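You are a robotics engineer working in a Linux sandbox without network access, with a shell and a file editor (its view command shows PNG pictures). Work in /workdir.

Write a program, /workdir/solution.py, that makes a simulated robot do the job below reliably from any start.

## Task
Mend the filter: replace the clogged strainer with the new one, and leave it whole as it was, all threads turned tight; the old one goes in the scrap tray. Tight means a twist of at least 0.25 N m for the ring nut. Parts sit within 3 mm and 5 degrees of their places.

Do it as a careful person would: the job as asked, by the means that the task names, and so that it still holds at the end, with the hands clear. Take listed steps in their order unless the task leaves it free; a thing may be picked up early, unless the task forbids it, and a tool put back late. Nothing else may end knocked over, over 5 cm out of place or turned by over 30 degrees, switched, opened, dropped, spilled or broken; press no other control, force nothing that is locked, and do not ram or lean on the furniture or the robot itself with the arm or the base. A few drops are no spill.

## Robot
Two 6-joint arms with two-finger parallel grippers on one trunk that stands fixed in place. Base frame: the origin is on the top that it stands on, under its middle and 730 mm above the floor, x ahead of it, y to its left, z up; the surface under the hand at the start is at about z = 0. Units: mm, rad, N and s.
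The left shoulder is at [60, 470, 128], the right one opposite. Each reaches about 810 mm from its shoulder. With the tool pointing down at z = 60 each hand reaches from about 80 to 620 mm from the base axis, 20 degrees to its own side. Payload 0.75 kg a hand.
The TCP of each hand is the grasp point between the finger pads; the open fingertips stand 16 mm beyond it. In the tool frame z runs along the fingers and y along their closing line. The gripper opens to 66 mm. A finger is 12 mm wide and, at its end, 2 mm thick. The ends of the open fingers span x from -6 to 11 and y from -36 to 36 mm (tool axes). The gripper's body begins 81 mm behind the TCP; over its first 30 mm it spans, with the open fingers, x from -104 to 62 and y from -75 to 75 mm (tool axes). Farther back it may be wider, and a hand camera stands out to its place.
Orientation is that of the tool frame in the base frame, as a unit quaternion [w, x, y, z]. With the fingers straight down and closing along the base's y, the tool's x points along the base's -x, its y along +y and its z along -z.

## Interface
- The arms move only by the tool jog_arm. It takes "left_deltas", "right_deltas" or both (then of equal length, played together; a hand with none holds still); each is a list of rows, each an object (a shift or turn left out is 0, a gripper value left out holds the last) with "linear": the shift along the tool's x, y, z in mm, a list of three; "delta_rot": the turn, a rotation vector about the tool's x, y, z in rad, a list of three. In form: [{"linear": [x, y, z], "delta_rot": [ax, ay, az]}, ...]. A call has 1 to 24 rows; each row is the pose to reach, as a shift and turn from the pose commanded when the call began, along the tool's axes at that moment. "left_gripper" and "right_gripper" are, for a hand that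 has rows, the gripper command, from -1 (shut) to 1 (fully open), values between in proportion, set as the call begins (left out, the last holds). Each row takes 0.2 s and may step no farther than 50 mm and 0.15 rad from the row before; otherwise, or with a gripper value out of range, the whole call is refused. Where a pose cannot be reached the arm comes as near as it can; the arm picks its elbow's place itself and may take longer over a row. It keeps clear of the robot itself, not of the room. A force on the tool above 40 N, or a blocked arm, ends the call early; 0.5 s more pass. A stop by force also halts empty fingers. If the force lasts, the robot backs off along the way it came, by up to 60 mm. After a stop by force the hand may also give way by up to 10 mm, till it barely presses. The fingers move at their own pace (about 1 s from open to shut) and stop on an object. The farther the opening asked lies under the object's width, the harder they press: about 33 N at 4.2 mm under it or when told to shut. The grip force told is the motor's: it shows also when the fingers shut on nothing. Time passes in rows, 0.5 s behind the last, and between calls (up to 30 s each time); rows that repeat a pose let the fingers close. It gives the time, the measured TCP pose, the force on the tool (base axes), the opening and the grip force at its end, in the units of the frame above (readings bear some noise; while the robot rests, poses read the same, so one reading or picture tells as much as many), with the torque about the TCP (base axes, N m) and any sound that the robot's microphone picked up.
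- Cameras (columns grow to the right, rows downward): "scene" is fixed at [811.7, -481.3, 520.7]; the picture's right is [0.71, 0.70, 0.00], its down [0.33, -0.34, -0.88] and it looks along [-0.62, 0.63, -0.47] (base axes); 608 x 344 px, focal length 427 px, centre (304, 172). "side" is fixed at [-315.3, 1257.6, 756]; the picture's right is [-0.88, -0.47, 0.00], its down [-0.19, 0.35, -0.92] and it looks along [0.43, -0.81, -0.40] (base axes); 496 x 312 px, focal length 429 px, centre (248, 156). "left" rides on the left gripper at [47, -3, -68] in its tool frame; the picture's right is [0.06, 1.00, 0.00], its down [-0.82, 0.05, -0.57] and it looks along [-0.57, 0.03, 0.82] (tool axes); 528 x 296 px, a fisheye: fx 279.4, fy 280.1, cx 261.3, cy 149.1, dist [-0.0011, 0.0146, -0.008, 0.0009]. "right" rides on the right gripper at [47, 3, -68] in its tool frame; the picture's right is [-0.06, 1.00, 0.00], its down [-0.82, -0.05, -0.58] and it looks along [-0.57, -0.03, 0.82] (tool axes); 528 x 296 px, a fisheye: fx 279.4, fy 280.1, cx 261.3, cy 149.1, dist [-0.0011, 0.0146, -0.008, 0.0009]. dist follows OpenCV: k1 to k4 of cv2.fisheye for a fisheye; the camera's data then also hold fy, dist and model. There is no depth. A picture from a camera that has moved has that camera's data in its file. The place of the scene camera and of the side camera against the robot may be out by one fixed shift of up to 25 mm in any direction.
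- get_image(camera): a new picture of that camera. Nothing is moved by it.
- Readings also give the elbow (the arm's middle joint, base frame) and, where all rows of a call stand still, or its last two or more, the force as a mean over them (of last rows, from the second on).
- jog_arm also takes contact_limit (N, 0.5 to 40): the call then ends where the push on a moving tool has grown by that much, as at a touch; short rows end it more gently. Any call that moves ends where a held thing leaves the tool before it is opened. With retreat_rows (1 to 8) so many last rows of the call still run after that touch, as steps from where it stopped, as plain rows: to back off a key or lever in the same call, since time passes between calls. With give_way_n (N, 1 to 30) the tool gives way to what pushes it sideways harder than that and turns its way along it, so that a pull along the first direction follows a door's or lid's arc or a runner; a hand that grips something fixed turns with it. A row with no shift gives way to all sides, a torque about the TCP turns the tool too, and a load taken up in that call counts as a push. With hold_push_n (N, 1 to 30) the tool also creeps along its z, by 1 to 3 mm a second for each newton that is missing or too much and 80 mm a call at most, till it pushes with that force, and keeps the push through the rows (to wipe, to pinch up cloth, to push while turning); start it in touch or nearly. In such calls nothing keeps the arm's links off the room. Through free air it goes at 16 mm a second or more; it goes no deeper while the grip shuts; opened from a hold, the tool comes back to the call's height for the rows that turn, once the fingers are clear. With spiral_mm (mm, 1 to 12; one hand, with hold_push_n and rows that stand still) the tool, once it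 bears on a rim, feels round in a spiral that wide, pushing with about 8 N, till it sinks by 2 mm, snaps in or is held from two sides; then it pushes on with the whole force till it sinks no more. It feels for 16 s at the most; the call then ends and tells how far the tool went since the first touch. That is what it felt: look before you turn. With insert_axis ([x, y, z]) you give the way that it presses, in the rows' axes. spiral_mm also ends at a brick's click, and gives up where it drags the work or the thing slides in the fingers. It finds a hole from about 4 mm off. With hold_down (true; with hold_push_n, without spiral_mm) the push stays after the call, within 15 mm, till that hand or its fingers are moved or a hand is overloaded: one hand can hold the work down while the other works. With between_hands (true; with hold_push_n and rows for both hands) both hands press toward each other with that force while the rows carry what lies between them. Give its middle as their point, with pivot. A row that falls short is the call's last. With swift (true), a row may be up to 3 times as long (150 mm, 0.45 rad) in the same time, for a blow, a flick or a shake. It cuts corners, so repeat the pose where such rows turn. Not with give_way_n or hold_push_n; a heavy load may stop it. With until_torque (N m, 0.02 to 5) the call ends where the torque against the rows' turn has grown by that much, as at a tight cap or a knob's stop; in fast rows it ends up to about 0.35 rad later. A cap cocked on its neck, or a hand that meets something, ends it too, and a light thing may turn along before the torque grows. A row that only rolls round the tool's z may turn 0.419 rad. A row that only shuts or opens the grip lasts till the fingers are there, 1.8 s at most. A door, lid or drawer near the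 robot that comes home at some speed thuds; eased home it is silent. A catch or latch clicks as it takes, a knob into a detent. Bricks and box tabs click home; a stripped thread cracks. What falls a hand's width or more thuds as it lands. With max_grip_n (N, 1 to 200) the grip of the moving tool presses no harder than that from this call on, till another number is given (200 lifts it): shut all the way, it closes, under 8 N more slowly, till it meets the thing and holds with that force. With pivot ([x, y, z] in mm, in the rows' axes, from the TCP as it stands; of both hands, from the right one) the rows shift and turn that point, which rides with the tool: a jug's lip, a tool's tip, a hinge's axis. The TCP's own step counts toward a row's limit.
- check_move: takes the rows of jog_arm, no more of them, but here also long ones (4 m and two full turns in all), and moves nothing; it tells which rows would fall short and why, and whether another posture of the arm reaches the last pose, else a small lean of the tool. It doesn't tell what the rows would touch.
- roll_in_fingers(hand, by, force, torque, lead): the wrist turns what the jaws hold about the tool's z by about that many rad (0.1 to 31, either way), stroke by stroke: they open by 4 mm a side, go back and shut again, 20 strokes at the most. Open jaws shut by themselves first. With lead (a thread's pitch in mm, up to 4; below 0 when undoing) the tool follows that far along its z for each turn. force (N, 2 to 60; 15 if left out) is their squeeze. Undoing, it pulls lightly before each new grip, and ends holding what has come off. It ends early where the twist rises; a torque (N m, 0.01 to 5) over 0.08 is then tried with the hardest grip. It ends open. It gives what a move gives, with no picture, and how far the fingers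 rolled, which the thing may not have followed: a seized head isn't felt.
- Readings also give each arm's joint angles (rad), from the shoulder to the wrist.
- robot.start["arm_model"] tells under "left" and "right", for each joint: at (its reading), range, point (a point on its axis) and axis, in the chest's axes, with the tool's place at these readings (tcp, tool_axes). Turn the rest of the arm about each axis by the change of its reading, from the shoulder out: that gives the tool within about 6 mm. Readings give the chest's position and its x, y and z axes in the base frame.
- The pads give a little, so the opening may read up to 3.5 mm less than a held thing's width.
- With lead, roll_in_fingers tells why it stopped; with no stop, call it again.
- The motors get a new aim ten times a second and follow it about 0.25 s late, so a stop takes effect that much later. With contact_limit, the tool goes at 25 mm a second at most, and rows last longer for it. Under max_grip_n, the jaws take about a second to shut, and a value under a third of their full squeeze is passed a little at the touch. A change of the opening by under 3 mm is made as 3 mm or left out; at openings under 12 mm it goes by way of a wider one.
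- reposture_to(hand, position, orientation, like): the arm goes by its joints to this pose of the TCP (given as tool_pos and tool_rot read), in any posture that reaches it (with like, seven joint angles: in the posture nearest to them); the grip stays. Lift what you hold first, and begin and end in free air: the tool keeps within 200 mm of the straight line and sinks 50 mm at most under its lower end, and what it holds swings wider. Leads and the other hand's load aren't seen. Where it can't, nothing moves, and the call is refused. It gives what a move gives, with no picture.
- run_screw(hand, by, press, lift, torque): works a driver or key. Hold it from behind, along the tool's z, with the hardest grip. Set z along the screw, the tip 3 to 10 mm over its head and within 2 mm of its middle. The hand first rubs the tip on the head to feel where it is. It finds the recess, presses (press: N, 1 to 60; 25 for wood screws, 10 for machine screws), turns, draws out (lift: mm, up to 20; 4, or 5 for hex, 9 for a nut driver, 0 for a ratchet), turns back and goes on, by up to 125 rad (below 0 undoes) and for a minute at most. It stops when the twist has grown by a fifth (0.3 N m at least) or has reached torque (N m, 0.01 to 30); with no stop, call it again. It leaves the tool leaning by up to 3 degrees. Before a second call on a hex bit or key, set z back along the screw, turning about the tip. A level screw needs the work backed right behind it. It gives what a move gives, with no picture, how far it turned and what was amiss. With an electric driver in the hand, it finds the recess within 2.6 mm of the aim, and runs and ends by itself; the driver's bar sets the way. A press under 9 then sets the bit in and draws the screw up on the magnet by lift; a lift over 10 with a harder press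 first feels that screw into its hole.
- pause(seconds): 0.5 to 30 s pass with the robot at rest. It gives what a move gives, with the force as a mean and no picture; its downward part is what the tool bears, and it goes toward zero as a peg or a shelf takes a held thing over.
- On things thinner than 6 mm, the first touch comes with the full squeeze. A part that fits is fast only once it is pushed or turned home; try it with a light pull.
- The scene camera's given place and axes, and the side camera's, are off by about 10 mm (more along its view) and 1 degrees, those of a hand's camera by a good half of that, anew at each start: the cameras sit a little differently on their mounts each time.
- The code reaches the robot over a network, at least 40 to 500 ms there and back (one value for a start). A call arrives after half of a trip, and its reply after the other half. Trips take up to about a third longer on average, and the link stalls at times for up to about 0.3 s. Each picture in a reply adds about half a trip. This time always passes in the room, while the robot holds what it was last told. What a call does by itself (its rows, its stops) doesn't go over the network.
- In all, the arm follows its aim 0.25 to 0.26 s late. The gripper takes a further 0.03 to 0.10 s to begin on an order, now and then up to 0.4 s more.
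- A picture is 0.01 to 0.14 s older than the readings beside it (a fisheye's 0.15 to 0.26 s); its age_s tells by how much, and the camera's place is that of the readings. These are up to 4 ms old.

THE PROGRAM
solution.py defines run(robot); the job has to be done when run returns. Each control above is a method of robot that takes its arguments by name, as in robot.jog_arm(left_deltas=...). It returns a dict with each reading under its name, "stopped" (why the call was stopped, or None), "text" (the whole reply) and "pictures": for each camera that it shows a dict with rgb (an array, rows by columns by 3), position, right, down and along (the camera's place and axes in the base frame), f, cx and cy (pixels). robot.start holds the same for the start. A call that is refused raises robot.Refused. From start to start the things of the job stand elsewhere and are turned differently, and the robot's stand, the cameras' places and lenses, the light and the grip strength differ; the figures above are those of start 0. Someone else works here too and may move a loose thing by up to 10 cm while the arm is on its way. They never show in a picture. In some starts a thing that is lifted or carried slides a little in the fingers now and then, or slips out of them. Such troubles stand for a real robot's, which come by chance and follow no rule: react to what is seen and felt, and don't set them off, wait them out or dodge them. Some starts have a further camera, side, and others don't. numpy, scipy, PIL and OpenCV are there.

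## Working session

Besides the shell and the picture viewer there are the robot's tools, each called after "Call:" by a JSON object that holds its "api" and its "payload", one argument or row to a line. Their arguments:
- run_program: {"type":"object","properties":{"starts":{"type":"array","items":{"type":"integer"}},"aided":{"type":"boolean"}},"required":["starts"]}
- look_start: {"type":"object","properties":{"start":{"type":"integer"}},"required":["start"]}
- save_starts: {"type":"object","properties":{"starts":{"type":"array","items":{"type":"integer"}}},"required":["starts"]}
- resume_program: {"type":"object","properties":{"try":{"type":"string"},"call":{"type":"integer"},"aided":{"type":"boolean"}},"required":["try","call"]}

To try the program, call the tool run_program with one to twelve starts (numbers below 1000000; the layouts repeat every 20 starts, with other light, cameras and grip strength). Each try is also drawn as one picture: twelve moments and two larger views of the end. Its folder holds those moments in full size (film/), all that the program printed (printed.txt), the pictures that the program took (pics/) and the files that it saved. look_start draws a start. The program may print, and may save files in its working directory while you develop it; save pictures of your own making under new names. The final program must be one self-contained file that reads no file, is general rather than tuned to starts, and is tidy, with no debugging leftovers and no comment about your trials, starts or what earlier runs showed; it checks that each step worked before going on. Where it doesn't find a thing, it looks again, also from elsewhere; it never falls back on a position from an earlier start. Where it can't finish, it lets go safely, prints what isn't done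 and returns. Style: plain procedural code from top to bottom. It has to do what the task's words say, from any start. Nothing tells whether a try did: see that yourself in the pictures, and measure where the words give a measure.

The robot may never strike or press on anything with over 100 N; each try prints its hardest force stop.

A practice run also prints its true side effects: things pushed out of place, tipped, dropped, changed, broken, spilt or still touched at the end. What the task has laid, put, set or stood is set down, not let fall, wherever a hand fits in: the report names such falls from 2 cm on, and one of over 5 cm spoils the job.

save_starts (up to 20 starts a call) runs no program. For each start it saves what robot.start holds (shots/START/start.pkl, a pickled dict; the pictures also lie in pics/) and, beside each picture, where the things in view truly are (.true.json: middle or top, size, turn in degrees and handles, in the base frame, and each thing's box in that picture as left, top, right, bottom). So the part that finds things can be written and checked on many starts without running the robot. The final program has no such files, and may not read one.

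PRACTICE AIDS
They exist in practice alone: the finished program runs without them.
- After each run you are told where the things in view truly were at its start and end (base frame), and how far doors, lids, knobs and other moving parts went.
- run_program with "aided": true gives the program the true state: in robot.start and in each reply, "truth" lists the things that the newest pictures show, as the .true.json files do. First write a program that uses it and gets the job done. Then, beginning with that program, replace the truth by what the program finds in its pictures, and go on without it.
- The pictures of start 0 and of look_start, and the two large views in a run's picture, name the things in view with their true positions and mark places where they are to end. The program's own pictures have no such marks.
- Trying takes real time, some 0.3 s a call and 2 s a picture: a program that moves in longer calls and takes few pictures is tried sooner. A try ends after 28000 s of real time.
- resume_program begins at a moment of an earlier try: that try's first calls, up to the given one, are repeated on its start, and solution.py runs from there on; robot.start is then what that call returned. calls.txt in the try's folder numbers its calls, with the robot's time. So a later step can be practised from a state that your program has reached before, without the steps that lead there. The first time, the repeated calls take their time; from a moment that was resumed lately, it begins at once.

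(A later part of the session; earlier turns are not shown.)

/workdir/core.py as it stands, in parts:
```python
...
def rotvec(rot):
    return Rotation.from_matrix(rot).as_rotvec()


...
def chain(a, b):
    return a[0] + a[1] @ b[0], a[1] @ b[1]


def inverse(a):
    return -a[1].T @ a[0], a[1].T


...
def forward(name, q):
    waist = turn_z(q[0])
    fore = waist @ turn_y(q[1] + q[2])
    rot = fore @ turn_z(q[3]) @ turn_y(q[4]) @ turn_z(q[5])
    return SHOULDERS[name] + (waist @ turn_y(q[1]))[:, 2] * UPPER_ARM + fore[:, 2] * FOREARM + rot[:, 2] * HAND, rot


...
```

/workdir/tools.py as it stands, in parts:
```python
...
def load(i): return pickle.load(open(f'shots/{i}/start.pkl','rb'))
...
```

Call:
{"api": "run_program", "payload": {
  "starts": [0],
  "aided": true
}}

```text
start 0: the program ran to its end; ended at 138 s after 169 calls; force stops 0; side effects: none; picture: runs/006_start0/film.png
truly, at the start (base frame, mm): strainer middle [297.0, 187.0, 40.0], turned -54.0 degrees; swirl cap middle [375.0, 20.0, 132.0], turned -90.0 degrees; filter bowl middle [375.0, 20.0, 109.0], turned -90.0 degrees; ring nut middle [375.0, 20.0, 67.0], turned -90.0 degrees; clogged strainer middle [375.0, 20.0, 101.0], turned -90.0 degrees; scrap tray top [415.0, -195.0, 16.0], turned -90.0 degrees; filter head middle [375.0, 20.0, 49.0], turned -90.0 degrees; scrap tray middle [415.0, -195.0, 26.0], turned -90.0 degrees; water filter job board middle [355.0, 20.0, 10.0], turned -90.0 degrees; leaflet middle [637.0, 20.0, 133.0], turned -90.0 degrees
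truly, at the end (base frame, mm): strainer middle [297.0, 187.0, 40.0], turned -54.0 degrees; swirl cap middle [375.0, 20.0, 132.0], turned -90.0 degrees; filter bowl middle [375.0, 20.0, 109.0], turned -90.0 degrees; ring nut middle [375.0, 20.0, 67.0], turned -90.0 degrees; clogged strainer middle [375.0, 20.0, 101.0], turned -90.0 degrees; scrap tray top [415.0, -195.0, 16.0], turned -90.0 degrees; filter head middle [375.0, 20.0, 49.0], turned -90.0 degrees; water filter job board middle [355.0, 20.0, 10.0], turned -90.0 degrees; scrap tray middle [415.0, -195.0, 26.0], turned -90.0 degrees; leaflet middle [637.0, 20.0, 133.0], turned -90.0 degrees
  -1.0   16.0   -2.0  -12.0    7.0] [  -2.5    4.9   -0.9] [ -15.0    7.0    2.0]
cmd [  -4.0    0.0    0.0   -0.0    0.0   -0.0] q [  -2.4   -0.3   14.7    0.9  -11.7    4.7] j [  -2.0   -1.0   16.0   -0.0  -12.0    5.0] [  -2.7    5.3   -1.3] [ -10.0   -2.0    0.0]
cmd [  -6.0    0.0    0.0   -0.0    0.0   -0.0] q [  -5.0   -0.1   15.4    0.9  -12.6    5.6] j [  -3.0   -1.0   16.0   -0.0  -12.0    5.0] [  -0.1   -1.3    1.2] [   0.0   11.0    0.0]
cmd [  -8.0    0.0    0.0   -0.0    0.0   -0.0] q [  -6.9   -1.4   16.7   -1.0  -13.6    4.9] j [  -5.0   -1.0   16.0   -0.0  -12.0    5.0] [   1.3   -1.9    2.7] [   2.0   14.0    0.0]
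cmd [ -10.0    0.0    0.0   -0.0    0.0   -0.0] q [  -8.3   -1.1   17.0   -1.0  -14.1    5.3] j [  -9.0   -1.0   16.0   -0.0  -12.0    5.0] [   2.2   -0.9    1.9] [   1.0   12.0    1.0]
cmd [ -12.0    0.0    0.0   -0.0    0.0   -0.0] q [  -9.2   -0.6   16.5    0.8  -13.2    6.8] j [  -9.0   -1.0   16.0   -0.0  -12.0    5.0] [   0.8   -0.7    2.2] [   3.0   15.0   -1.0]
cmd [ -14.0    0.0    0.0   -0.0    0.0   -0.0] q [ -11.2   -0.8   16.5    0.8  -13.0    6.5] j [ -10.0   -1.0   16.0   -0.0  -12.0    7.0] [  -4.0    6.0   -2.1] [ -35.0  -12.0    1.0]
cmd [ -12.0    0.0    0.0   -0.0    0.0   -0.0] q [ -11.5   -0.7   16.3    0.8  -12.9    6.3] j [ -10.0   -1.0   16.0   -0.0  -12.0    7.0] [  -2.1    4.0   -0.9] [ -10.0    4.0    7.0]
cmd [ -10.0    0.0    0.0   -0.0    0.0   -0.0] q [ -11.5   -0.7   16.3    0.8  -12.9    8.9] j [ -10.0   -1.0   16.0   -0.0  -12.0    7.0] [  -2.2    3.3    0.8] [  -7.0    8.0    0.0]
cmd [  -8.0    0.0    0.0   -0.0    0.0   -0.0] q [ -11.3   -0.5   16.0    0.8  -12.8    9.1] j [ -10.0    0.0   16.0   -0.0  -12.0    7.0] [  -0.8    0.9    0.0] [  -8.0   10.0    0.0]
cmd [  -6.0    0.0    0.0   -0.0    0.0   -0.0] q [ -11.0   -0.5   16.4    0.8  -13.1    9.4] j [ -10.0    0.0   16.0   -0.0  -12.0    7.0] [   0.4    0.2    0.9] [  -3.0   12.0    4.0]
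cmd [  -4.0    0.0    0.0   -0.0    0.0   -0.0] q [  -7.7    0.2   15.2    0.9  -12.7   10.0] j [  -7.0    0.0   16.0   -0.0  -12.0   10.0] [  -4.3    5.7   -0.8] [ -17.0    2.0    2.0]
cmd [  -2.0    0.0    0.0   -0.0    0.0   -0.0] q [  -8.3    1.2   14.0    2.6  -11.6    4.7] j [  -7.0    0.0   16.0    2.0  -12.0    7.0] [  -0.7    0.9    0.4] [  -3.0   10.0   -1.0]
cmd [   0.0    0.0    0.0   -0.0    0.0   -0.0] q [  -5.8    0.7   15.1    2.6  -12.2    5.5] j [  -5.0    0.0   16.0    2.0  -12.0    7.0] [   0.3   -0.1    1.9] [  -2.0   10.0    6.0]
```

```bash
cd /workdir; cut -c1-215 runs/006_start0/printed.txt | sed 's/   */ /g' | head -150
```

```text
slack [ -0.7 -5.9 -0.6 0.3 -7.0 7.9]
joint 5
cmd [ 0.0 0.0 0.0 0.0 0.0 3.0] q [ -0.0 0.2 1.0 0.0 -1.2 1.8] j [ -0.0 0.0 2.0 -0.0 0.0 2.0] [ 0.5 -1.8 4.2] [ 23.0 23.0 3.0]
cmd [ 0.0 0.0 0.0 0.0 0.0 6.0] q [ -0.4 0.0 2.7 0.0 -2.7 1.4] j [ -0.0 0.0 2.0 -0.0 0.0 2.0] [ 1.0 -1.2 4.0] [ 22.0 24.0 4.0]
cmd [ 0.0 0.0 0.0 0.0 0.0 9.0] q [ 0.1 0.6 3.1 -0.8 -6.4 16.3] j [ -0.0 0.0 2.0 -0.0 -5.0 16.0] [ 1.9 -2.5 4.3] [ 22.0 29.0 5.0]
cmd [ 0.0 0.0 0.0 0.0 0.0 12.0] q [ 0.4 0.6 3.7 -0.8 -7.0 16.6] j [ -0.0 0.0 4.0 -0.0 -5.0 16.0] [ 1.5 -2.1 2.7] [ 20.0 28.0 3.0]
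cmd [ 0.0 0.0 0.0 0.0 0.0 15.0] q [ -0.6 1.3 4.0 1.1 -7.1 19.9] j [ -0.0 0.0 4.0 -0.0 -5.0 21.0] [ -1.9 2.6 1.1] [ -20.0 -6.0 4.0]
cmd [ 0.0 0.0 0.0 0.0 0.0 18.0] q [ -0.5 1.0 4.7 1.1 -7.6 20.0] j [ -0.0 0.0 4.0 -0.0 -5.0 21.0] [ -1.8 2.9 1.3] [ -15.0 -5.0 2.0]
cmd [ 0.0 0.0 0.0 0.0 0.0 21.0] q [ -0.5 0.6 5.8 1.1 -8.2 19.9] j [ -0.0 2.0 4.0 -0.0 -5.0 21.0] [ -1.4 2.1 1.1] [ -17.0 -7.0 4.0]
cmd [ 0.0 0.0 0.0 0.0 0.0 18.0] q [ -0.3 1.7 4.4 0.1 -6.1 20.3] j [ -0.0 2.0 4.0 -0.0 -5.0 21.0] [ -1.3 1.7 1.8] [ -16.0 -4.0 -1.0]
cmd [ 0.0 0.0 0.0 0.0 0.0 15.0] q [ -0.2 1.5 5.1 0.1 -6.5 20.4] j [ -0.0 2.0 4.0 -0.0 -5.0 21.0] [ -1.8 2.9 0.9] [ -12.0 -5.0 0.0]
cmd [ 0.0 0.0 0.0 0.0 0.0 12.0] q [ -0.2 1.6 5.6 0.1 -7.2 20.4] j [ -0.0 2.0 4.0 -0.0 -5.0 21.0] [ -2.4 2.0 1.3] [ -14.0 -7.0 3.0]
cmd [ 0.0 0.0 0.0 0.0 0.0 9.0] q [ -0.2 1.6 5.8 0.1 -7.5 20.4] j [ -0.0 2.0 4.0 -0.0 -5.0 21.0] [ -1.9 2.0 0.7] [ -13.0 -9.0 2.0]
cmd [ 0.0 0.0 0.0 0.0 0.0 6.0] q [ -0.0 1.5 6.8 0.1 -8.2 11.6] j [ -0.0 2.0 4.0 -0.0 -5.0 12.0] [ 0.5 0.1 3.4] [ 27.0 25.0 -1.0]
cmd [ 0.0 0.0 0.0 0.0 0.0 3.0] q [ -0.0 1.5 7.0 0.1 -8.5 11.6] j [ -0.0 2.0 5.0 -0.0 -5.0 12.0] [ -0.3 -0.3 3.1] [ 22.0 28.0 -1.0]
cmd [ 0.0 0.0 0.0 0.0 0.0 0.0] q [ -0.0 1.6 7.5 0.1 -9.2 13.4] j [ -0.0 2.0 5.0 -0.0 -5.0 12.0] [ 0.2 -0.2 3.2] [ 22.0 25.0 -2.0]
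cmd [ 0.0 0.0 0.0 0.0 0.0 -3.0] q [ -0.8 2.3 6.7 1.8 -8.1 1.7] j [ -0.0 2.0 5.0 -0.0 -5.0 4.0] [ -1.1 1.1 2.2] [ 6.0 15.0 -3.0]
cmd [ 0.0 0.0 0.0 0.0 0.0 -6.0] q [ -0.5 3.5 5.3 0.9 -6.1 2.0] j [ -0.0 2.0 5.0 2.0 -5.0 4.0] [ -0.4 1.5 2.1] [ 4.0 19.0 2.0]
cmd [ 0.0 0.0 0.0 0.0 0.0 -9.0] q [ -0.7 3.2 5.4 0.9 -5.9 3.6] j [ -0.0 4.0 5.0 2.0 -5.0 4.0] [ -0.9 1.0 1.1] [ 5.0 14.0 1.0]
cmd [ 0.0 0.0 0.0 0.0 0.0 -12.0] q [ -0.7 2.2 8.7 0.8 -8.2 -5.3] j [ -0.0 4.0 7.0 2.0 -5.0 -5.0] [ 3.1 -4.3 3.2] [ 20.0 24.0 0.0]
cmd [ 0.0 0.0 0.0 0.0 0.0 -15.0] q [ -1.7 3.5 6.9 2.6 -6.8 -6.5] j [ -0.0 4.0 7.0 2.0 -7.0 -5.0] [ 2.8 -4.4 3.6] [ 21.0 25.0 3.0]
cmd [ 0.0 0.0 0.0 0.0 0.0 -18.0] q [ -1.5 3.3 7.7 2.6 -7.3 -6.4] j [ -0.0 4.0 7.0 2.0 -7.0 -7.0] [ -0.8 1.2 1.3] [ 7.0 15.0 -1.0]
cmd [ 0.0 0.0 0.0 0.0 0.0 -21.0] q [ -1.6 3.6 7.4 2.5 -7.4 -15.4] j [ -0.0 4.0 7.0 2.0 -7.0 -16.0] [ -2.4 4.6 -0.2] [ -15.0 2.0 5.0]
cmd [ 0.0 0.0 0.0 0.0 0.0 -18.0] q [ -1.6 3.6 7.4 2.5 -7.4 -15.4] j [ -0.0 4.0 7.0 2.0 -7.0 -16.0] [ -2.9 3.3 -0.9] [ -14.0 3.0 -1.0]
cmd [ 0.0 0.0 0.0 0.0 0.0 -15.0] q [ -1.0 4.1 8.0 -1.9 -8.6 -5.1] j [ -0.0 4.0 7.0 -2.0 -7.0 -5.0] [ 0.5 0.3 1.1] [ 13.0 -2.0 0.0]
cmd [ 0.0 0.0 0.0 0.0 0.0 -12.0] q [ -1.0 4.1 8.0 -1.9 -8.6 -5.1] j [ -0.0 4.0 7.0 -2.0 -7.0 -5.0] [ -1.5 2.3 0.5] [ -14.0 6.0 3.0]
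cmd [ 0.0 0.0 0.0 0.0 0.0 -9.0] q [ -0.8 3.9 8.7 -1.9 -9.1 -5.0] j [ -0.0 4.0 7.0 -2.0 -7.0 -5.0] [ -2.1 2.2 0.5] [ -10.0 4.0 -3.0]
cmd [ 0.0 0.0 0.0 0.0 0.0 -6.0] q [ -0.7 4.1 8.4 -1.9 -8.9 -0.4] j [ -0.0 4.0 7.0 -2.0 -5.0 -0.0] [ -1.1 3.7 -0.2] [ -11.0 6.0 1.0]
cmd [ 0.0 0.0 0.0 0.0 0.0 -3.0] q [ -0.7 4.1 8.4 -1.9 -8.9 -0.4] j [ -0.0 4.0 7.0 -2.0 -5.0 -0.0] [ -1.7 2.0 1.1] [ -15.0 2.0 7.0]
cmd [ 0.0 0.0 0.0 0.0 0.0 -0.0] q [ -0.7 4.2 8.6 -1.9 -9.2 4.1] j [ -0.0 4.0 7.0 -2.0 -5.0 4.0] [ -1.9 2.7 -0.5] [ -10.0 5.0 1.0]
joint 4
cmd [ 0.0 0.0 0.0 0.0 3.0 -0.0] q [ -0.7 4.2 8.6 -1.9 -9.2 4.1] j [ -0.0 4.0 7.0 -2.0 -5.0 4.0] [ -1.3 2.2 0.2] [ -15.0 5.0 4.0]
cmd [ 0.0 0.0 0.0 0.0 6.0 -0.0] q [ -1.0 6.1 5.8 -1.0 -5.7 3.6] j [ -0.0 4.0 7.0 -2.0 -5.0 4.0] [ 3.5 -3.9 3.6] [ 0.0 14.0 3.0]
cmd [ 0.0 0.0 0.0 0.0 9.0 -0.0] q [ -1.2 3.9 8.5 -0.2 1.0 3.3] j [ -0.0 4.0 7.0 -2.0 3.0 4.0] [ -6.1 9.3 -3.9] [ -32.0 -15.0 0.0]
cmd [ 0.0 0.0 0.0 0.0 12.0 -0.0] q [ -1.2 3.9 8.5 -0.2 1.0 3.3] j [ -0.0 4.0 7.0 -2.0 3.0 4.0] [ 0.3 0.3 0.2] [ 3.0 7.0 -1.0]
cmd [ 0.0 0.0 0.0 0.0 15.0 -0.0] q [ -1.6 5.5 7.0 0.6 3.6 2.8] j [ -0.0 4.0 9.0 -2.0 3.0 4.0] [ 3.8 -5.0 3.8] [ 17.0 17.0 1.0]
cmd [ 0.0 0.0 0.0 0.0 18.0 -0.0] q [ -1.2 3.9 10.1 -0.4 8.4 3.3] j [ -0.0 4.0 9.0 -0.0 10.0 4.0] [ -6.0 7.5 -1.0] [ -30.0 -16.0 -1.0]
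cmd [ 0.0 0.0 0.0 0.0 21.0 -0.0] q [ -1.4 4.2 9.6 -0.4 8.6 3.2] j [ -0.0 6.0 7.0 -0.0 10.0 4.0] [ -3.1 4.9 -1.2] [ -20.0 -11.0 2.0]
cmd [ 0.0 0.0 0.0 0.0 18.0 -0.0] q [ -1.4 4.2 9.6 -0.4 8.6 3.2] j [ -0.0 6.0 7.0 -0.0 10.0 4.0] [ -3.4 4.2 -0.4] [ -26.0 -12.0 2.0]
cmd [ 0.0 0.0 0.0 0.0 15.0 -0.0] q [ -1.6 5.9 7.3 0.4 11.9 2.8] j [ -0.0 6.0 7.0 -0.0 12.0 4.0] [ -7.5 10.3 -2.7] [ -31.0 -16.0 4.0]
cmd [ 0.0 0.0 0.0 0.0 12.0 -0.0] q [ -1.7 5.0 9.0 2.3 7.6 2.4] j [ -0.0 6.0 7.0 2.0 10.0 4.0] [ 1.5 -1.0 2.9] [ 20.0 31.0 -2.0]
cmd [ 0.0 0.0 0.0 0.0 9.0 -0.0] q [ -1.9 5.3 8.5 2.3 7.7 2.3] j [ -0.0 6.0 7.0 2.0 10.0 4.0] [ -0.6 2.1 0.2] [ 15.0 23.0 -2.0]
cmd [ 0.0 0.0 0.0 0.0 6.0 -0.0] q [ -1.3 6.1 6.1 -1.3 7.4 3.3] j [ -0.0 6.0 7.0 -2.0 7.0 4.0] [ -2.1 2.9 0.7] [ 34.0 11.0 -1.0]
cmd [ 0.0 0.0 0.0 0.0 3.0 -0.0] q [ -1.5 6.4 5.6 -1.3 7.6 3.2] j [ -0.0 6.0 7.0 -2.0 7.0 4.0] [ -4.5 5.1 -0.3] [ 28.0 9.0 1.0]
cmd [ 0.0 0.0 0.0 0.0 0.0 -0.0] q [ -1.4 6.3 6.0 1.7 -2.4 5.6] j [ -0.0 6.0 5.0 2.0 -2.0 5.0] [ -0.1 -0.7 1.6] [ 22.0 26.0 0.0]
cmd [ 0.0 0.0 0.0 0.0 -3.0 -0.0] q [ -1.6 5.2 7.7 2.6 -4.8 5.2] j [ -0.0 6.0 7.0 2.0 -4.0 5.0] [ 0.7 -0.7 2.2] [ 20.0 28.0 -1.0]
cmd [ 0.0 0.0 0.0 0.0 -6.0 -0.0] q [ -1.7 7.0 6.0 -0.1 -8.6 5.5] j [ -0.0 6.0 7.0 -0.0 -7.0 5.0] [ 1.0 -1.9 2.5] [ 28.0 7.0 -1.0]
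cmd [ 0.0 0.0 0.0 0.0 -9.0 -0.0] q [ -1.7 7.0 6.0 -0.1 -8.6 5.5] j [ -0.0 6.0 7.0 -0.0 -7.0 5.0] [ -1.4 2.2 0.0] [ 26.0 3.0 -1.0]
cmd [ 0.0 0.0 0.0 0.0 -12.0 -0.0] q [ -1.7 7.0 6.0 -0.1 -8.6 5.5] j [ -0.0 6.0 5.0 -0.0 -7.0 5.0] [ -6.2 6.8 -1.0] [ 9.0 -2.0 0.0]
cmd [ 0.0 0.0 0.0 0.0 -15.0 -0.0] q [ -1.3 6.1 7.5 -1.6 -23.4 6.1] j [ -0.0 6.0 5.0 -2.0 -21.0 5.0] [ -0.9 0.4 0.2] [ 4.0 -3.0 1.0]
cmd [ 0.0 0.0 0.0 0.0 -18.0 -0.0] q [ -1.7 7.4 4.4 -0.7 -19.0 5.6] j [ -0.0 6.0 5.0 -2.0 -19.0 5.0] [ -6.9 9.7 -3.9] [ -30.0 -10.0 1.0]
cmd [ 0.0 0.0 0.0 0.0 -21.0 -0.0] q [ -1.8 6.9 5.1 1.1 -22.8 5.2] j [ -0.0 6.0 5.0 -0.0 -21.0 5.0] [ 0.9 -1.8 1.5] [ 22.0 26.0 1.0]
cmd [ 0.0 0.0 0.0 0.0 -18.0 -0.0] q [ -1.8 6.9 5.1 1.1 -22.8 5.2] j [ -0.0 6.0 5.0 -0.0 -21.0 5.0] [ 0.9 -1.6 1.8] [ 25.0 27.0 2.0]
cmd [ 0.0 0.0 0.0 0.0 -15.0 -0.0] q [ -1.8 7.0 5.3 1.1 -23.1 5.2] j [ -0.0 6.0 5.0 -0.0 -21.0 5.0] [ -3.5 5.4 -2.0] [ -25.0 -9.0 -2.0]
cmd [ 0.0 0.0 0.0 0.0 -12.0 -0.0] q [ -1.8 7.0 5.3 1.1 -23.1 5.2] j [ -0.0 7.0 5.0 -0.0 -21.0 5.0] [ 2.5 -3.3 2.8] [ 7.0 14.0 1.0]
cmd [ 0.0 0.0 0.0 0.0 -9.0 -0.0] q [ -1.6 6.4 5.6 1.0 -18.3 5.5] j [ -0.0 7.0 5.0 -0.0 -18.0 5.0] [ -1.4 3.3 -0.5] [ -30.0 -17.0 -5.0]
cmd [ 0.0 0.0 0.0 0.0 -6.0 -0.0] q [ -1.6 6.0 6.7 1.0 -18.9 5.4] j [ -0.0 7.0 5.0 -0.0 -18.0 5.0] [ -0.8 1.6 -0.1] [ -32.0 -15.0 1.0]
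cmd [ 0.0 0.0 0.0 0.0 -3.0 -0.0] q [ -1.2 7.2 4.6 0.1 -16.4 5.9] j [ -0.0 7.0 5.0 -0.0 -16.0 5.0] [ 3.1 -2.5 -0.5] [ -29.0 -14.0 2.0]
cmd [ 0.0 0.0 0.0 0.0 0.0 -0.0] q [ -1.2 6.6 5.7 0.9 -9.6 5.8] j [ -0.0 7.0 5.0 -0.0 -9.0 5.0] [ -1.5 1.9 -1.4] [ -30.0 -16.0 -1.0]
joint 3
cmd [ 0.0 0.0 0.0 3.0 0.0 -0.0] q [ -1.2 6.6 5.7 0.9 -9.6 5.8] j [ -2.0 7.0 5.0 -0.0 -9.0 5.0] [ -1.3 1.8 -0.5] [ -32.0 -15.0 0.0]
cmd [ 0.0 0.0 0.0 6.0 0.0 -0.0] q [ -1.1 6.3 6.1 0.9 -9.8 5.9] j [ -0.0 7.0 5.0 -0.0 -9.0 5.0] [ 0.1 -1.9 1.3] [ -23.0 -10.0 0.0]
cmd [ 0.0 0.0 0.0 9.0 0.0 -0.0] q [ -2.1 6.7 6.6 11.7 -9.5 5.1] j [ -0.0 7.0 5.0 10.0 -7.0 5.0] [ -2.5 4.5 -1.8] [ -34.0 -9.0 1.0]
cmd [ 0.0 0.0 0.0 12.0 0.0 -0.0] q [ -2.1 6.7 6.4 11.7 -9.2 5.2] j [ -0.0 7.0 5.0 10.0 -7.0 5.0] [ -2.4 3.0 -0.7] [ -21.0 -14.0 -1.0]
cmd [ 0.0 0.0 0.0 15.0 0.0 -0.0] q [ -1.8 6.6 6.5 11.7 -9.3 5.4] j [ -0.0 7.0 5.0 10.0 -7.0 5.0] [ -2.1 4.1 -1.9] [ -27.0 -10.0 4.0]
cmd [ 0.0 0.0 0.0 18.0 0.0 -0.0] q [ -1.6 6.8 6.2 11.7 -9.2 5.6] j [ -0.0 7.0 5.0 10.0 -7.0 7.0] [ -1.6 2.2 -0.4] [ -27.0 -7.0 -1.0]
cmd [ 0.0 0.0 0.0 21.0 0.0 -0.0] q [ -1.3 6.8 6.2 19.8 -7.3 7.4] j [ -0.0 7.0 5.0 19.0 -5.0 7.0] [ -2.6 4.4 -1.9] [ -38.0 -13.0 1.0]
cmd [ 0.0 0.0 0.0 18.0 0.0 -0.0] q [ -1.5 7.1 5.8 19.8 -7.2 7.3] j [ -0.0 7.0 5.0 19.0 -5.0 7.0] [ -3.8 4.4 -1.2] [ -32.0 -13.0 -3.0]
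cmd [ 0.0 0.0 0.0 15.0 0.0 -0.0] q [ -0.8 6.9 6.0 15.3 -7.3 5.9] j [ -0.0 7.0 5.0 16.0 -5.0 7.0] [ -2.3 2.9 -0.6] [ -14.0 -18.0 0.0]
cmd [ 0.0 0.0 0.0 12.0 0.0 -0.0] q [ -0.8 6.9 6.0 15.3 -7.3 5.9] j [ -0.0 7.0 4.0 16.0 -5.0 7.0] [ -1.9 3.3 -0.9] [ -7.0 -15.0 -1.0]
cmd [ 0.0 0.0 0.0 9.0 0.0 -0.0] q [ -1.2 6.9 5.7 12.6 -6.1 7.7] j [ -0.0 7.0 4.0 14.0 -5.0 7.0] [ -2.2 4.5 -0.5] [ -8.0 -16.0 0.0]
cmd [ 0.0 0.0 0.0 6.0 0.0 -0.0] q [ -1.8 6.4 6.5 10.8 -7.3 7.3] j [ -0.0 7.0 4.0 10.0 -5.0 7.0] [ -2.3 3.2 -1.3] [ -10.0 -17.0 2.0]
cmd [ 0.0 0.0 0.0 3.0 0.0 -0.0] q [ -1.5 8.3 3.7 8.1 -5.7 9.0] j [ -0.0 7.0 4.0 7.0 -5.0 7.0] [ 2.9 -2.2 2.1] [ 5.0 -5.0 0.0]
cmd [ 0.0 0.0 0.0 0.0 0.0 -0.0] q [ -0.9 7.6 4.8 3.6 -6.1 7.6] j [ -0.0 7.0 4.0 3.0 -5.0 7.0] [ -2.9 2.8 -1.0] [ -9.0 -17.0 3.0]
cmd [ 0.0 0.0 0.0 -3.0 0.0 -0.0] q [ -1.5 8.3 4.1 0.8 -5.2 7.3] j [ -0.0 7.0 4.0 -0.0 -5.0 7.0] [ 2.2 -2.4 1.1] [ 6.0 -7.0 1.0]
cmd [ 0.0 0.0 0.0 -6.0 0.0 -0.0] q [ -0.4 8.9 3.1 -1.9 -4.0 8.8] j [ -0.0 7.0 4.0 -2.0 -5.0 7.0] [ -2.0 3.6 -1.0] [ -10.0 -17.0 -2.0]
cmd [ 0.0 0.0 0.0 -9.0 0.0 -0.0] q [ -1.7 7.6 5.2 -3.7 -5.7 7.8] j [ -0.0 7.0 4.0 -5.0 -5.0 7.0] [ -2.0 3.2 -0.4] [ -13.0 -19.0 -3.0]
cmd [ 0.0 0.0 0.0 -12.0 0.0 -0.0] q [ -1.3 8.0 4.6 -8.2 -5.6 7.1] j [ -0.0 7.0 4.0 -9.0 -4.0 7.0] [ -2.2 3.2 -0.8] [ -9.0 -21.0 0.0]
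cmd [ 0.0 0.0 0.0 -15.0 0.0 -0.0] q [ -0.7 8.1 4.5 -12.7 -5.6 8.3] j [ -0.0 7.0 4.0 -12.0 -4.0 7.0] [ 2.0 -2.9 0.9] [ 4.0 -10.0 1.0]
cmd [ 0.0 0.0 0.0 -18.0 0.0 -0.0] q [ -0.8 7.7 5.8 -12.7 -6.5 8.3] j [ -0.0 7.0 4.0 -12.0 -4.0 7.0] [ 3.1 -2.3 1.8] [ 9.0 -7.0 0.0]
cmd [ 0.0 0.0 0.0 -21.0 0.0 -0.0] q [ -0.9 8.2 5.3 -15.5 -5.7 8.6] j [ -0.0 7.0 4.0 -16.0 -4.0 7.0] [ 1.4 -2.0 1.3] [ 2.0 -10.0 -5.0]
cmd [ 0.0 0.0 0.0 -18.0 0.0 -0.0] q [ -1.2 7.7 5.5 -15.5 -5.4 8.2] j [ -0.0 7.0 5.0 -16.0 -4.0 7.0] [ 1.1 -0.9 0.3] [ 7.0 -13.0 0.0]
cmd [ 0.0 0.0 0.0 -15.0 0.0 -0.0] q [ -1.2 7.7 5.8 -15.5 -5.7 8.2] j [ -0.0 7.0 5.0 -16.0 -4.0 7.0] [ -0.6 1.4 0.3] [ 0.0 -13.0 -3.0]
cmd [ 0.0 0.0 0.0 -12.0 0.0 -0.0] q [ -1.2 7.7 5.8 -15.5 -5.7 8.2] j [ -0.0 7.0 5.0 -16.0 -4.0 7.0] [ -1.9 3.2 -0.6] [ -2.0 -15.0 1.0]
cmd [ 0.0 0.0 0.0 -9.0 0.0 -0.0] q [ -1.4 7.5 8.8 -11.8 -11.1 9.3] j [ -0.0 7.0 7.0 -12.0 -9.0 9.0] [ 1.8 -1.5 -0.2] [ -30.0 -7.0 4.0]
cmd [ 0.0 0.0 0.0 -6.0 0.0 -0.0] q [ -1.1 6.9 9.7 -12.7 -9.7 9.8] j [ -0.0 7.0 7.0 -12.0 -7.0 9.0] [ -2.2 3.3 -1.9] [ -34.0 -11.0 -1.0]
cmd [ 0.0 0.0 0.0 -3.0 0.0 -0.0] q [ -1.0 7.7 8.5 -3.7 -9.0 8.5] j [ -0.0 7.0 7.0 -3.0 -7.0 9.0] [ 4.5 -5.3 2.8] [ 20.0 23.0 1.0]
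cmd [ 0.0 0.0 0.0 -0.0 0.0 -0.0] q [ -1.4 8.3 7.5 -1.9 -7.8 7.8] j [ -0.0 7.0 7.0 -2.0 -7.0 9.0] [ 2.3 -3.5 1.9] [ 16.0 23.0 0.0]
joint 2
cmd [ 0.0 0.0 4.0 -0.0 0.0 -0.0] q [ -1.4 8.3 7.8 -1.9 -8.1 7.8] j [ -0.0 7.0 7.0 -2.0 -7.0 9.0] [ 1.5 -1.9 0.9] [ -23.0 3.0 4.0]
cmd [ 0.0 0.0 8.0 -0.0 0.0 -0.0] q [ -1.5 9.5 11.8 -1.1 -6.1 9.3] j [ -0.0 7.0 14.0 -2.0 -7.0 9.0] [ 1.9 -3.5 1.8] [ -2.0 9.0 4.0]
cmd [ 0.0 0.0 12.0 -0.0 0.0 -0.0] q [ -1.7 9.3 12.1 -1.1 -6.2 9.2] j [ -0.0 7.0 14.0 -2.0 -7.0 9.0] [ 2.4 -2.4 1.5] [ -5.0 11.0 2.0]
cmd [ 0.0 0.0 16.0 -0.0 0.0 -0.0] q [ -1.1 8.7 17.9 -2.1 -5.2 8.1] j [ -0.0 7.0 18.0 -2.0 -5.0 9.0] [ -1.8 2.5 -0.1] [ -31.0 -19.0 2.0]
cmd [ 0.0 0.0 20.0 -0.0 0.0 -0.0] q [ -1.6 8.9 20.7 -1.2 -5.5 10.2] j [ -0.0 7.0 21.0 -2.0 -5.0 9.0] [ 4.5 -5.4 2.0] [ -4.0 0.0 7.0]
cmd [ 0.0 0.0 24.0 -0.0 0.0 -0.0] q [ -0.8 8.7 28.6 -1.3 -8.7 9.2] j [ -0.0 7.0 28.0 -2.0 -7.0 9.0] [ 2.7 -3.7 1.9] [ 5.0 10.0 2.0]
cmd [ 0.0 0.0 28.0 -0.0 0.0 -0.0] q [ -1.0 8.4 34.6 -1.4 -9.9 9.1] j [ -0.0 7.0 35.0 -2.0 -9.0 9.0] [ 2.0 -3.7 2.2] [ 9.0 18.0 3.0]
cmd [ 0.0 0.0 24.0 -0.0 0.0 -0.0] q [ -0.9 7.7 35.8 -1.4 -10.4 9.2] j [ -0.0 7.0 35.0 -2.0 -7.0 9.0] [ -2.8 2.5 -2.2] [ -31.0 -12.0 -1.0]
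cmd [ 0.0 0.0 20.0 -0.0 0.0 -0.0] q [ -1.0 8.6 31.7 0.4 -6.2 8.8] j [ -0.0 7.0 32.0 -0.0 -7.0 9.0] [ -5.0 7.0 -4.0] [ -32.0 -6.0 -1.0]
cmd [ 0.0 0.0 16.0 -0.0 0.0 -0.0] q [ -1.7 6.6 29.3 0.4 -6.3 8.1] j [ -0.0 7.0 26.0 -0.0 -4.0 9.0] [ -5.5 8.5 -4.1] [ -31.0 -11.0 2.0]
cmd [ 0.0 0.0 12.0 -0.0 0.0 -0.0] q [ -1.4 7.0 25.5 -1.3 -3.9 10.5] j [ -0.0 7.0 23.0 -2.0 -2.0 10.0] [ -5.8 6.7 -2.5] [ -7.0 -17.0 1.0]
cmd [ 0.0 0.0 8.0 -0.0 0.0 -0.0] q [ -1.4 8.3 20.6 0.6 -3.9 10.2] j [ -0.0 7.0 21.0 -0.0 -4.0 10.0] [ -1.7 3.4 -0.6] [ 18.0 28.0 -1.0]
cmd [ 0.0 0.0 4.0 -0.0 0.0 -0.0] q [ -1.0 9.3 15.6 -0.3 -2.5 10.7] j [ -0.0 7.0 16.0 -0.0 -4.0 10.0] [ -4.8 7.7 -1.9] [ -5.0 12.0 1.0]
cmd [ 0.0 0.0 0.0 -0.0 0.0 -0.0] q [ -1.9 8.2 9.5 1.6 -3.3 9.5] j [ -0.0 9.0 7.0 -0.0 0.0 10.0] [ -4.0 5.9 -1.8] [ 9.0 -6.0 1.0]
cmd [ 0.0 0.0 -4.0 -0.0 0.0 -0.0] q [ -0.8 7.9 2.0 -2.8 -0.1 11.2] j [ -0.0 9.0 2.0 -2.0 0.0 12.0] [ -7.3 8.1 -2.8] [ -23.0 -28.0 0.0]
cmd [ 0.0 0.0 -8.0 -0.0 0.0 -0.0] q [ -1.3 7.9 0.7 -0.1 0.3 12.2] j [ -0.0 9.0 0.0 -0.0 2.0 12.0] [ -5.5 8.1 -2.4] [ -4.0 7.0 1.0]
cmd [ 0.0 0.0 -12.0 -0.0 0.0 -0.0] q [ -0.3 8.5 -1.7 -0.9 -5.0 10.5] j [ -0.0 9.0 -1.0 -2.0 -5.0 10.0] [ -1.5 2.2 0.9] [ 32.0 13.0 -3.0]
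cmd [ 0.0 0.0 -16.0 -0.0 0.0 -0.0] q [ -0.7 8.7 -5.8 -0.8 -5.6 8.4] j [ -0.0 9.0 -7.0 -2.0 -5.0 9.0] [ -5.0 6.9 -3.4] [ -9.0 -17.0 -6.0]
cmd [ 0.0 0.0 -20.0 -0.0 0.0 -0.0] q [ -1.0 9.4 -11.9 1.1 -3.7 9.5] j [ -0.0 9.0 -12.0 -0.0 -4.0 9.0] [ -4.6 8.5 -2.5] [ -32.0 -13.0 5.0]
cmd [ 0.0 0.0 -24.0 -0.0 0.0 -0.0] q [ -1.0 10.2 -16.6 -1.6 -3.4 8.1] j [ -0.0 9.0 -15.0 -2.0 -4.0 9.0] [ -5.6 6.9 -3.0] [ -16.0 -27.0 0.0]
cmd [ 0.0 0.0 -28.0 -0.0 0.0 -0.0] q [ -1.0 8.3 -20.6 -1.5 -2.0 9.9] j [ -0.0 9.0 -21.0 -2.0 0.0 9.0] [ -5.9 8.6 -3.1] [ -26.0 -5.0 -1.0]
cmd [ 0.0 0.0 -24.0 -0.0 0.0 -0.0] q [ -1.7 8.6 -21.1 1.2 -2.7 8.8] j [ -0.0 9.0 -21.0 -0.0 -2.0 9.0] [ 3.5 -4.6 2.6] [ 23.0 28.0 3.0]
cmd [ 0.0 0.0 -20.0 -0.0 0.0 -0.0] q [ -2.0 8.2 -14.7 1.2 -8.6 8.5] j [ -0.0 9.0 -15.0 -0.0 -5.0 9.0] [ 5.1 -6.8 2.3] [ 23.0 28.0 2.0]
cmd [ 0.0 0.0 -16.0 -0.0 0.0 -0.0] q [ -1.7 9.2 -15.0 0.3 -7.6 9.0] j [ -0.0 9.0 -15.0 -0.0 -7.0 9.0] [ 2.1 -1.4 1.7] [ -2.0 9.0 0.0]
cmd [ 0.0 0.0 -12.0 -0.0 0.0 -0.0] q [ -0.7 7.3 -8.3 -0.7 -6.2 8.3] j [ -0.0 9.0 -10.0 -0.0 -2.0 9.0] [ -3.5 4.1 -2.4] [ -33.0 -16.0 2.0]
cmd [ 0.0 0.0 -8.0 -0.0 0.0 -0.0] q [ -1.2 8.8 -10.4 0.1 -2.9 7.8] j [ -0.0 9.0 -10.0 -0.0 -2.0 9.0] [ 3.5 -4.6 3.7] [ 15.0 14.0 3.0]
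cmd [ 0.0 0.0 -4.0 -0.0 0.0 -0.0] q [ -1.1 8.5 0.6 0.1 -9.1 9.7] j [ -0.0 9.0 0.0 -0.0 -7.0 9.0] [ 6.0 -6.6 2.9] [ 24.0 21.0 -1.0]
cmd [ 0.0 0.0 0.0 -0.0 0.0 -0.0] q [ -0.7 8.2 6.6 -0.0 -10.3 8.2] j [ -0.0 9.0 5.0 -0.0 -9.0 9.0] [ 4.4 -6.8 3.5] [ 20.0 24.0 4.0]
joint 1
cmd [ 0.0 4.0 0.0 -0.0 0.0 -0.0] q [ -0.8 7.7 7.7 -0.0 -10.9 8.2] j [ -0.0 9.0 5.0 -0.0 -9.0 9.0] [ 2.9 -3.4 3.0] [ 4.0 13.0 0.0]
cmd [ 0.0 8.0 0.0 -0.0 0.0 -0.0] q [ -1.0 8.4 8.4 0.8 -9.6 7.8] j [ -0.0 9.0 7.0 -0.0 -7.0 9.0] [ -3.4 5.8 -0.8] [ -32.0 -14.0 3.0]
cmd [ 0.0 12.0 0.0 -0.0 0.0 -0.0] q [ -1.3 9.9 9.3 -0.1 -10.3 7.7] j [ -0.0 11.0 7.0 -0.0 -7.0 9.0] [ -2.5 3.2 1.5] [ 3.0 6.0 1.0]
cmd [ 0.0 16.0 0.0 -0.0 0.0 -0.0] q [ -0.8 14.5 9.1 -0.1 -10.2 10.9] j [ -0.0 14.0 7.0 -0.0 -7.0 9.0] [ -0.8 2.8 2.4] [ 6.0 13.0 3.0]
cmd [ 0.0 20.0 0.0 -0.0 0.0 -0.0] q [ -0.7 19.4 8.1 -0.2 -9.7 8.3] j [ -0.0 20.0 7.0 2.0 -7.0 9.0] [ -3.9 4.7 -0.1] [ -8.0 -4.0 4.0]
cmd [ 0.0 24.0 0.0 -0.0 0.0 -0.0] q [ -1.6 23.7 7.4 1.5 -7.9 9.8] j [ -0.0 23.0 7.0 2.0 -7.0 9.0] [ -2.7 4.0 0.7] [ -7.0 -1.0 3.0]
cmd [ 0.0 28.0 0.0 -0.0 0.0 -0.0] q [ -1.7 27.0 9.7 2.3 -10.7 9.6] j [ -0.0 28.0 7.0 2.0 -7.0 9.0] [ -2.8 4.2 0.8] [ -9.0 -3.0 1.0]
cmd [ 0.0 24.0 0.0 -0.0 0.0 -0.0] q [ -1.7 28.5 7.7 2.2 -5.7 7.8] j [ -0.0 28.0 7.0 2.0 -5.0 9.0] [ -5.8 7.3 -2.1] [ -31.0 -17.0 1.0]
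cmd [ 0.0 20.0 0.0 -0.0 0.0 -0.0] q [ -1.0 28.2 9.5 -1.3 -9.1 10.8] j [ -0.0 28.0 9.0 -2.0 -7.0 10.0] [ 4.1 -7.5 2.8] [ 29.0 10.0 1.0]
cmd [ 0.0 16.0 0.0 -0.0 0.0 -0.0] q [ -1.1 29.0 8.2 -1.3 -8.6 10.7] j [ -0.0 28.0 9.0 -2.0 -9.0 10.0] [ 1.6 -2.5 -1.2] [ -4.0 -13.0 -1.0]
cmd [ 0.0 12.0 0.0 -0.0 0.0 -0.0] q [ -1.4 28.3 9.1 -0.4 -6.1 10.3] j [ -0.0 28.0 9.0 -2.0 -5.0 10.0] [ -1.4 0.2 -3.2] [ -22.0 -28.0 -3.0]
cmd [ 0.0 8.0 0.0 -0.0 0.0 -0.0] q [ -1.3 28.2 8.6 -1.4 -3.7 10.5] j [ -0.0 28.0 9.0 -2.0 -2.0 10.0] [ 3.4 -5.7 -0.5] [ 18.0 6.0 1.0]
cmd [ 0.0 4.0 0.0 -0.0 0.0 -0.0] q [ -1.3 28.1 8.1 -1.4 -3.1 10.5] j [ -0.0 28.0 9.0 -2.0 -2.0 10.0] [ 2.1 -3.9 -2.8] [ -3.0 -16.0 -1.0]
cmd [ 0.0 0.0 0.0 -0.0 0.0 -0.0] q [ -1.3 25.8 9.4 -2.2 -4.8 10.7] j [ -0.0 27.0 9.0 -2.0 -4.0 10.0] [ 6.5 -8.7 -1.3] [ 22.0 4.0 0.0]
cmd [ 0.0 -4.0 0.0 -0.0 0.0 -0.0] q [ -1.3 25.7 8.9 -2.2 -4.2 10.7] j [ -0.0 25.0 9.0 -2.0 -4.0 10.0] [ 2.7 -3.9 -5.2] [ -15.0 -21.0 2.0]
cmd [ 0.0 -8.0 0.0 -0.0 0.0 -0.0] q [ -1.0 16.3 7.0 -2.9 -4.6 11.1] j [ -0.0 14.0 9.0 -3.0 -5.0 10.0] [ 7.8 -10.6 0.4] [ 27.0 17.0 1.0]
cmd [ 0.0 -12.0 0.0 -0.0 0.0 -0.0] q [ -0.2 14.1 8.5 -3.8 -6.5 12.0] j [ -0.0 14.0 9.0 -3.0 -5.0 10.0] [ 5.3 -7.9 -2.7] [ -9.0 -9.0 5.0]
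cmd [ 0.0 -16.0 0.0 -0.0 0.0 -0.0] q [ -0.2 8.1 9.5 -3.7 -6.0 12.0] j [ -0.0 9.0 9.0 -3.0 -5.0 10.0] [ 7.0 -10.3 -1.5] [ 16.0 2.0 6.0]
cmd [ 0.0 -20.0 0.0 -0.0 0.0 -0.0] q [ -0.1 7.1 9.8 -3.7 -5.3 12.0] j [ -0.0 7.0 9.0 -3.0 -4.0 10.0] [ 3.1 -5.0 -4.6] [ -19.0 -29.0 1.0]
cmd [ 0.0 -24.0 0.0 -0.0 0.0 -0.0] q [ -0.7 1.9 9.6 -3.6 -4.4 11.5] j [ -0.0 2.0 7.0 -3.0 -4.0 10.0] [ 5.1 -6.7 -2.2] [ -9.0 -16.0 1.0]
cmd [ 0.0 -28.0 0.0 -0.0 0.0 -0.0] q [ -0.3 -2.3 9.7 -3.6 -4.8 11.9] j [ -0.0 -1.0 7.0 -3.0 -4.0 10.0] [ 4.2 -6.0 -3.1] [ -9.0 -15.0 -1.0]
cmd [ 0.0 -24.0 0.0 -0.0 0.0 -0.0] q [ -0.3 -2.4 9.2 -3.6 -4.2 11.9] j [ -0.0 -3.0 7.0 -3.0 -4.0 10.0] [ 7.5 -10.7 0.6] [ 29.0 8.0 0.0]
cmd [ 0.0 -20.0 0.0 -0.0 0.0 -0.0] q [ -0.2 -2.7 9.3 -1.7 -7.5 11.7] j [ -0.0 -3.0 9.0 -2.0 -7.0 10.0] [ 4.7 -7.2 0.3] [ -9.0 3.0 -2.0]
cmd [ 0.0 -16.0 0.0 -0.0 0.0 -0.0] q [ -0.9 -3.2 9.8 1.0 -8.4 10.6] j [ -0.0 -3.0 9.0 -0.0 -7.0 10.0] [ 5.9 -6.7 1.3] [ 26.0 27.0 -1.0]
cmd [ 0.0 -12.0 0.0 -0.0 0.0 -0.0] q [ -1.2 -4.6 19.1 1.9 -18.0 10.1] j [ -0.0 -3.0 16.0 2.0 -14.0 10.0] [ 2.0 -3.7 -0.1] [ -2.0 8.0 -1.0]
cmd [ 0.0 -8.0 0.0 -0.0 0.0 -0.0] q [ -0.9 -2.9 16.1 -1.7 -14.1 11.0] j [ -0.0 -3.0 16.0 -2.0 -12.0 10.0] [ -1.9 1.8 -2.5] [ -23.0 -27.0 0.0]
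cmd [ 0.0 -4.0 0.0 -0.0 0.0 -0.0] q [ -0.8 -2.4 15.2 -2.7 -12.0 11.3] j [ -0.0 -3.0 16.0 -2.0 -11.0 12.0] [ -3.7 4.5 -1.8] [ -32.0 -9.0 1.0]
cmd [ 0.0 0.0 0.0 -0.0 0.0 -0.0] q [ -0.6 -2.2 14.9 -2.7 -11.9 11.4] j [ -0.0 -3.0 16.0 -2.0 -11.0 12.0] [ -0.3 1.0 2.4] [ 8.0 18.0 2.0]
joint 0
cmd [ 2.0 0.0 0.0 -0.0 0.0 -0.0] q [ -0.6 -2.1 15.2 -2.7 -12.2 8.8] j [ -0.0 -3.0 16.0 -2.0 -12.0 10.0] [ 0.3 -0.7 2.1] [ 16.0 22.0 -1.0]
cmd [ 4.0 0.0 0.0 -0.0 0.0 -0.0] q [ -0.5 -2.4 15.9 -2.7 -12.7 8.9] j [ -0.0 -3.0 16.0 -2.0 -12.0 7.0] [ 0.3 -1.2 2.6] [ 16.0 28.0 0.0]
cmd [ 6.0 0.0 0.0 -0.0 0.0 -0.0] q [ 2.1 -2.7 17.2 -2.7 -13.6 7.0] j [ 2.0 -3.0 16.0 -2.0 -12.0 7.0] [ -3.0 3.2 0.5] [ 10.0 18.0 4.0]
```

```bash
cd /workdir
python3 - <<'EOF'
import pickle,numpy as np,tools
from core import *
np.set_printoptions(suppress=True,precision=5,linewidth=200)
st=tools.load(0)
p=st['pictures']['left']; print({k:v for k,v in p.items() if k!='rgb'})
L=pickle.load(open('runs/005_start0/log.pkl','rb'))
for e in L['views']:
    v=e['view']; arm=e['arm']; t=forward('left',arm['q']); cam=(np.array(v['position']),np.stack([v['right'],v['down'],v['along']],1))
    m=chain(inverse(t),cam); print(m[0],rotvec(m[1]),v.get('age_s'))
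print(st['text'][:1500])
print([k for k in st])
EOF
```

```text
{'position': array([274. , 145.7, 334. ]), 'right': array([-0.0552,  0.9984,  0.011 ]), 'down': array([0.8209, 0.0391, 0.5697]), 'along': array([ 0.5683,  0.0404, -0.8218]), 'f': 279.4, 'cx': 261.3, 'cy': 149.1, 'fy': 280.1, 'dist': array([-0.0011,  0.0146, -0.008 ,  0.0009]), 'model': 'fisheye', 'age_s': 0.217}
[ 47.05352  -3.01795 -68.18628] [-0.49345 -0.46059  1.45944] 0.228
[ 47.13944  -2.56783 -68.10704] [-0.49345 -0.46007  1.45939] 0.237
[ 46.9189   -2.5141  -68.18765] [-0.48979 -0.46371  1.45879] 0.24
[ 47.06936  -2.75636 -68.30906] [-0.49176 -0.46021  1.4615 ] 0.24
[ 47.08658  -2.63236 -68.50274] [-0.49223 -0.45893  1.46114] 0.219
[ 46.90424  -2.84685 -68.18525] [-0.49261 -0.46118  1.46137] 0.211
[ 47.02492  -3.27544 -68.13412] [-0.49298 -0.46163  1.46112] 0.213
[ 47.05746  -2.94906 -68.21428] [-0.49374 -0.46225  1.46024] 0.228
[ 47.33401  -2.96142 -68.13906] [-0.48837 -0.46316  1.4578 ] 0.22
[ 47.05084  -2.89489 -67.88968] [-0.48907 -0.46131  1.46027] 0.216
clock: 0.0
left_tool_pos: [320.2, 149.1, 265.5]
left_tool_rot: [-0.004, 0.002, 1.0, 0.005]
left_wrist_force: [0.4, 0.1, 0.9]
left_moment: [0.03, 0.01, 0.0]
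left_width: 66.1
left_grip_force: 0.0
left_joint angles: [0.89, 0.213, 0.0, 1.169, 0.0, 1.775, 0.885]
left_elbow: [136.2, 376.0, 409.0]
right_tool_pos: [337.6, -102.0, 265.0]
right_tool_rot: [-0.005, -0.003, 1.0, -0.006]
right_wrist_force: [0.0, 0.1, -0.6]
right_moment: [0.01, -0.01, 0.02]
right_width: 66.1
right_grip_force: 0.0
right_joint angles: [0.925, 0.422, 0.0, 0.853, 0.002, 1.881, 0.92]
right_elbow: [167.0, -329.1, 377.1]
chest position: [-0.1, 0.2, 128.1]
chest axes: [[1.0, 0.0, 0.0], [0.0, 1.0, 0.0], [0.0, 0.0, 1.0]]
['stopped', 'text', 'clock', 'left_tool_pos', 'left_tool_rot', 'left_wrist_force', 'left_moment', 'left_width', 'left_grip_force', 'left_joint angles', 'left_elbow', 'right_tool_pos', 'right_tool_rot', 'right_wrist_force', 'right_moment', 'right_width', 'right_grip_force', 'right_joint angles', 'right_elbow', 'chest position', 'chest axes', 'pictures', 'arm_model']
```

```bash
cd /workdir && python3 - <<'EOF'
import pickle,numpy as np,tools
from core import *
np.set_printoptions(suppress=True,precision=4,linewidth=200)
for h in('left','right'):
    M=[]
    for i in range(20):
        st=tools.load(i); v=st['pictures'][h]; cam=(np.array(v['position']),np.stack([v['right'],v['down'],v['along']],1))
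        t=(np.array(st[h+'_tool_pos']),Rotation.from_quat(np.roll(st[h+'_tool_rot'],-1)).as_matrix())
        m=chain(inverse(t),cam); M.append(np.r_[m[0],rotvec(m[1]),v['f'],v['cx'],v['cy']])
    M=np.array(M); print(M.mean(0),M.std(0))
EOF
```

```text
[ 46.9619  -2.8124 -68.1418  -0.4898  -0.4611   1.4592 279.4    261.3    149.1   ] [0.1619 0.1638 0.1671 0.0009 0.001  0.0009 0.     0.     0.    ]
[ 46.8074   2.8675 -69.1241  -0.4683  -0.4981   1.5749 279.4    261.3    149.1   ] [0.6548 0.8001 0.7714 0.0011 0.0012 0.0012 0.     0.     0.    ]
```

```bash
cd /workdir && cat base.py | head -30; python3 - <<'EOF'
import pickle,numpy as np,tools
from core import *
np.set_printoptions(suppress=True,precision=4,linewidth=200)
for run,i in(('003_start4',4),('003_start0',0)):
    L=pickle.load(open(f'runs/{run}/log.pkl','rb'))
    print(type(L),len(L),[type(x) for x in L[0]] if isinstance(L[0],tuple) else L[0].keys())
h='right'
for i in range(20):
    st=tools.load(i); v=st['pictures'][h]; cam=(np.array(v['position']),np.stack([v['right'],v['down'],v['along']],1))
    t=(np.array(st[h+'_tool_pos']),Rotation.from_quat(np.roll(st[h+'_tool_rot'],-1)).as_matrix())
    m=chain(inverse(t),cam); print(i,m[0])
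EOF
```

```text
import numpy as np, pickle, cv2
from scipy.spatial.transform import Rotation as Rot
def quat(q): return Rot.from_quat([q[1],q[2],q[3],q[0]]).as_matrix()
DOWN=np.array([[-1.,0,0],[0,1,0],[0,0,-1]])
def rv(v): return Rot.from_rotvec(v).as_matrix()
def Rz(a): return rv([0,0,a])
def Ry(a): return rv([0,a,0])
SH={'left':np.array([60,470,128.]),'right':np.array([60,-470,128.])}
def orient(h,p,tilt,roll=0):
    az=np.arctan2(p[1]-SH[h][1],p[0]-SH[h][0])
    return Rz(az)@Ry(-np.radians(tilt))@DOWN@Rz(np.radians(roll))
def stretch(h,p,R): return np.linalg.norm(np.array(p)-200*R[:,2]-SH[h])
UP,FORE,HAND=305.94,300.,199.7
def fk(h,q):
    A=Rz(q[0]); E=A@Ry(q[2]); R=E@Rz(q[3])@Ry(q[4])@Rz(q[5])
    return SH[h]+A@Ry(q[1])[:,2]*UP+E[:,2]*FORE+R[:,2]*HAND,R
def ik(h,p,R):
    w=p-HAND*R[:,2]-SH[h]; az=np.arctan2(w[1],w[0]); d=min(np.linalg.norm(w),UP+FORE-1e-3); a=np.arctan2(np.hypot(w[0],w[1]),w[2])
    q1=a-np.arccos((UP**2+d*d-FORE**2)/(2*UP*d)); q2=a+np.arccos((FORE**2+d*d-UP**2)/(2*FORE*d))
    return np.r_[az,q1,q2,Rot.from_matrix((Rz(az)@Ry(q2)).T@R).as_euler('ZYZ')]
def jac(h,q):
    p,R=fk(h,q); J=[]
    for e in np.eye(6):
        e=e.copy()
        if e[1]: e[2]=1
        p2,R2=fk(h,q+e*1e-5); J.append(np.r_[(p2-p)/1000,Rot.from_matrix(R2@R.T).as_rotvec()]/1e-5)
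    return np.array(J).TTraceback (most recent call last):
  File "<stdin>", line 6, in <module>
KeyError: 0
```

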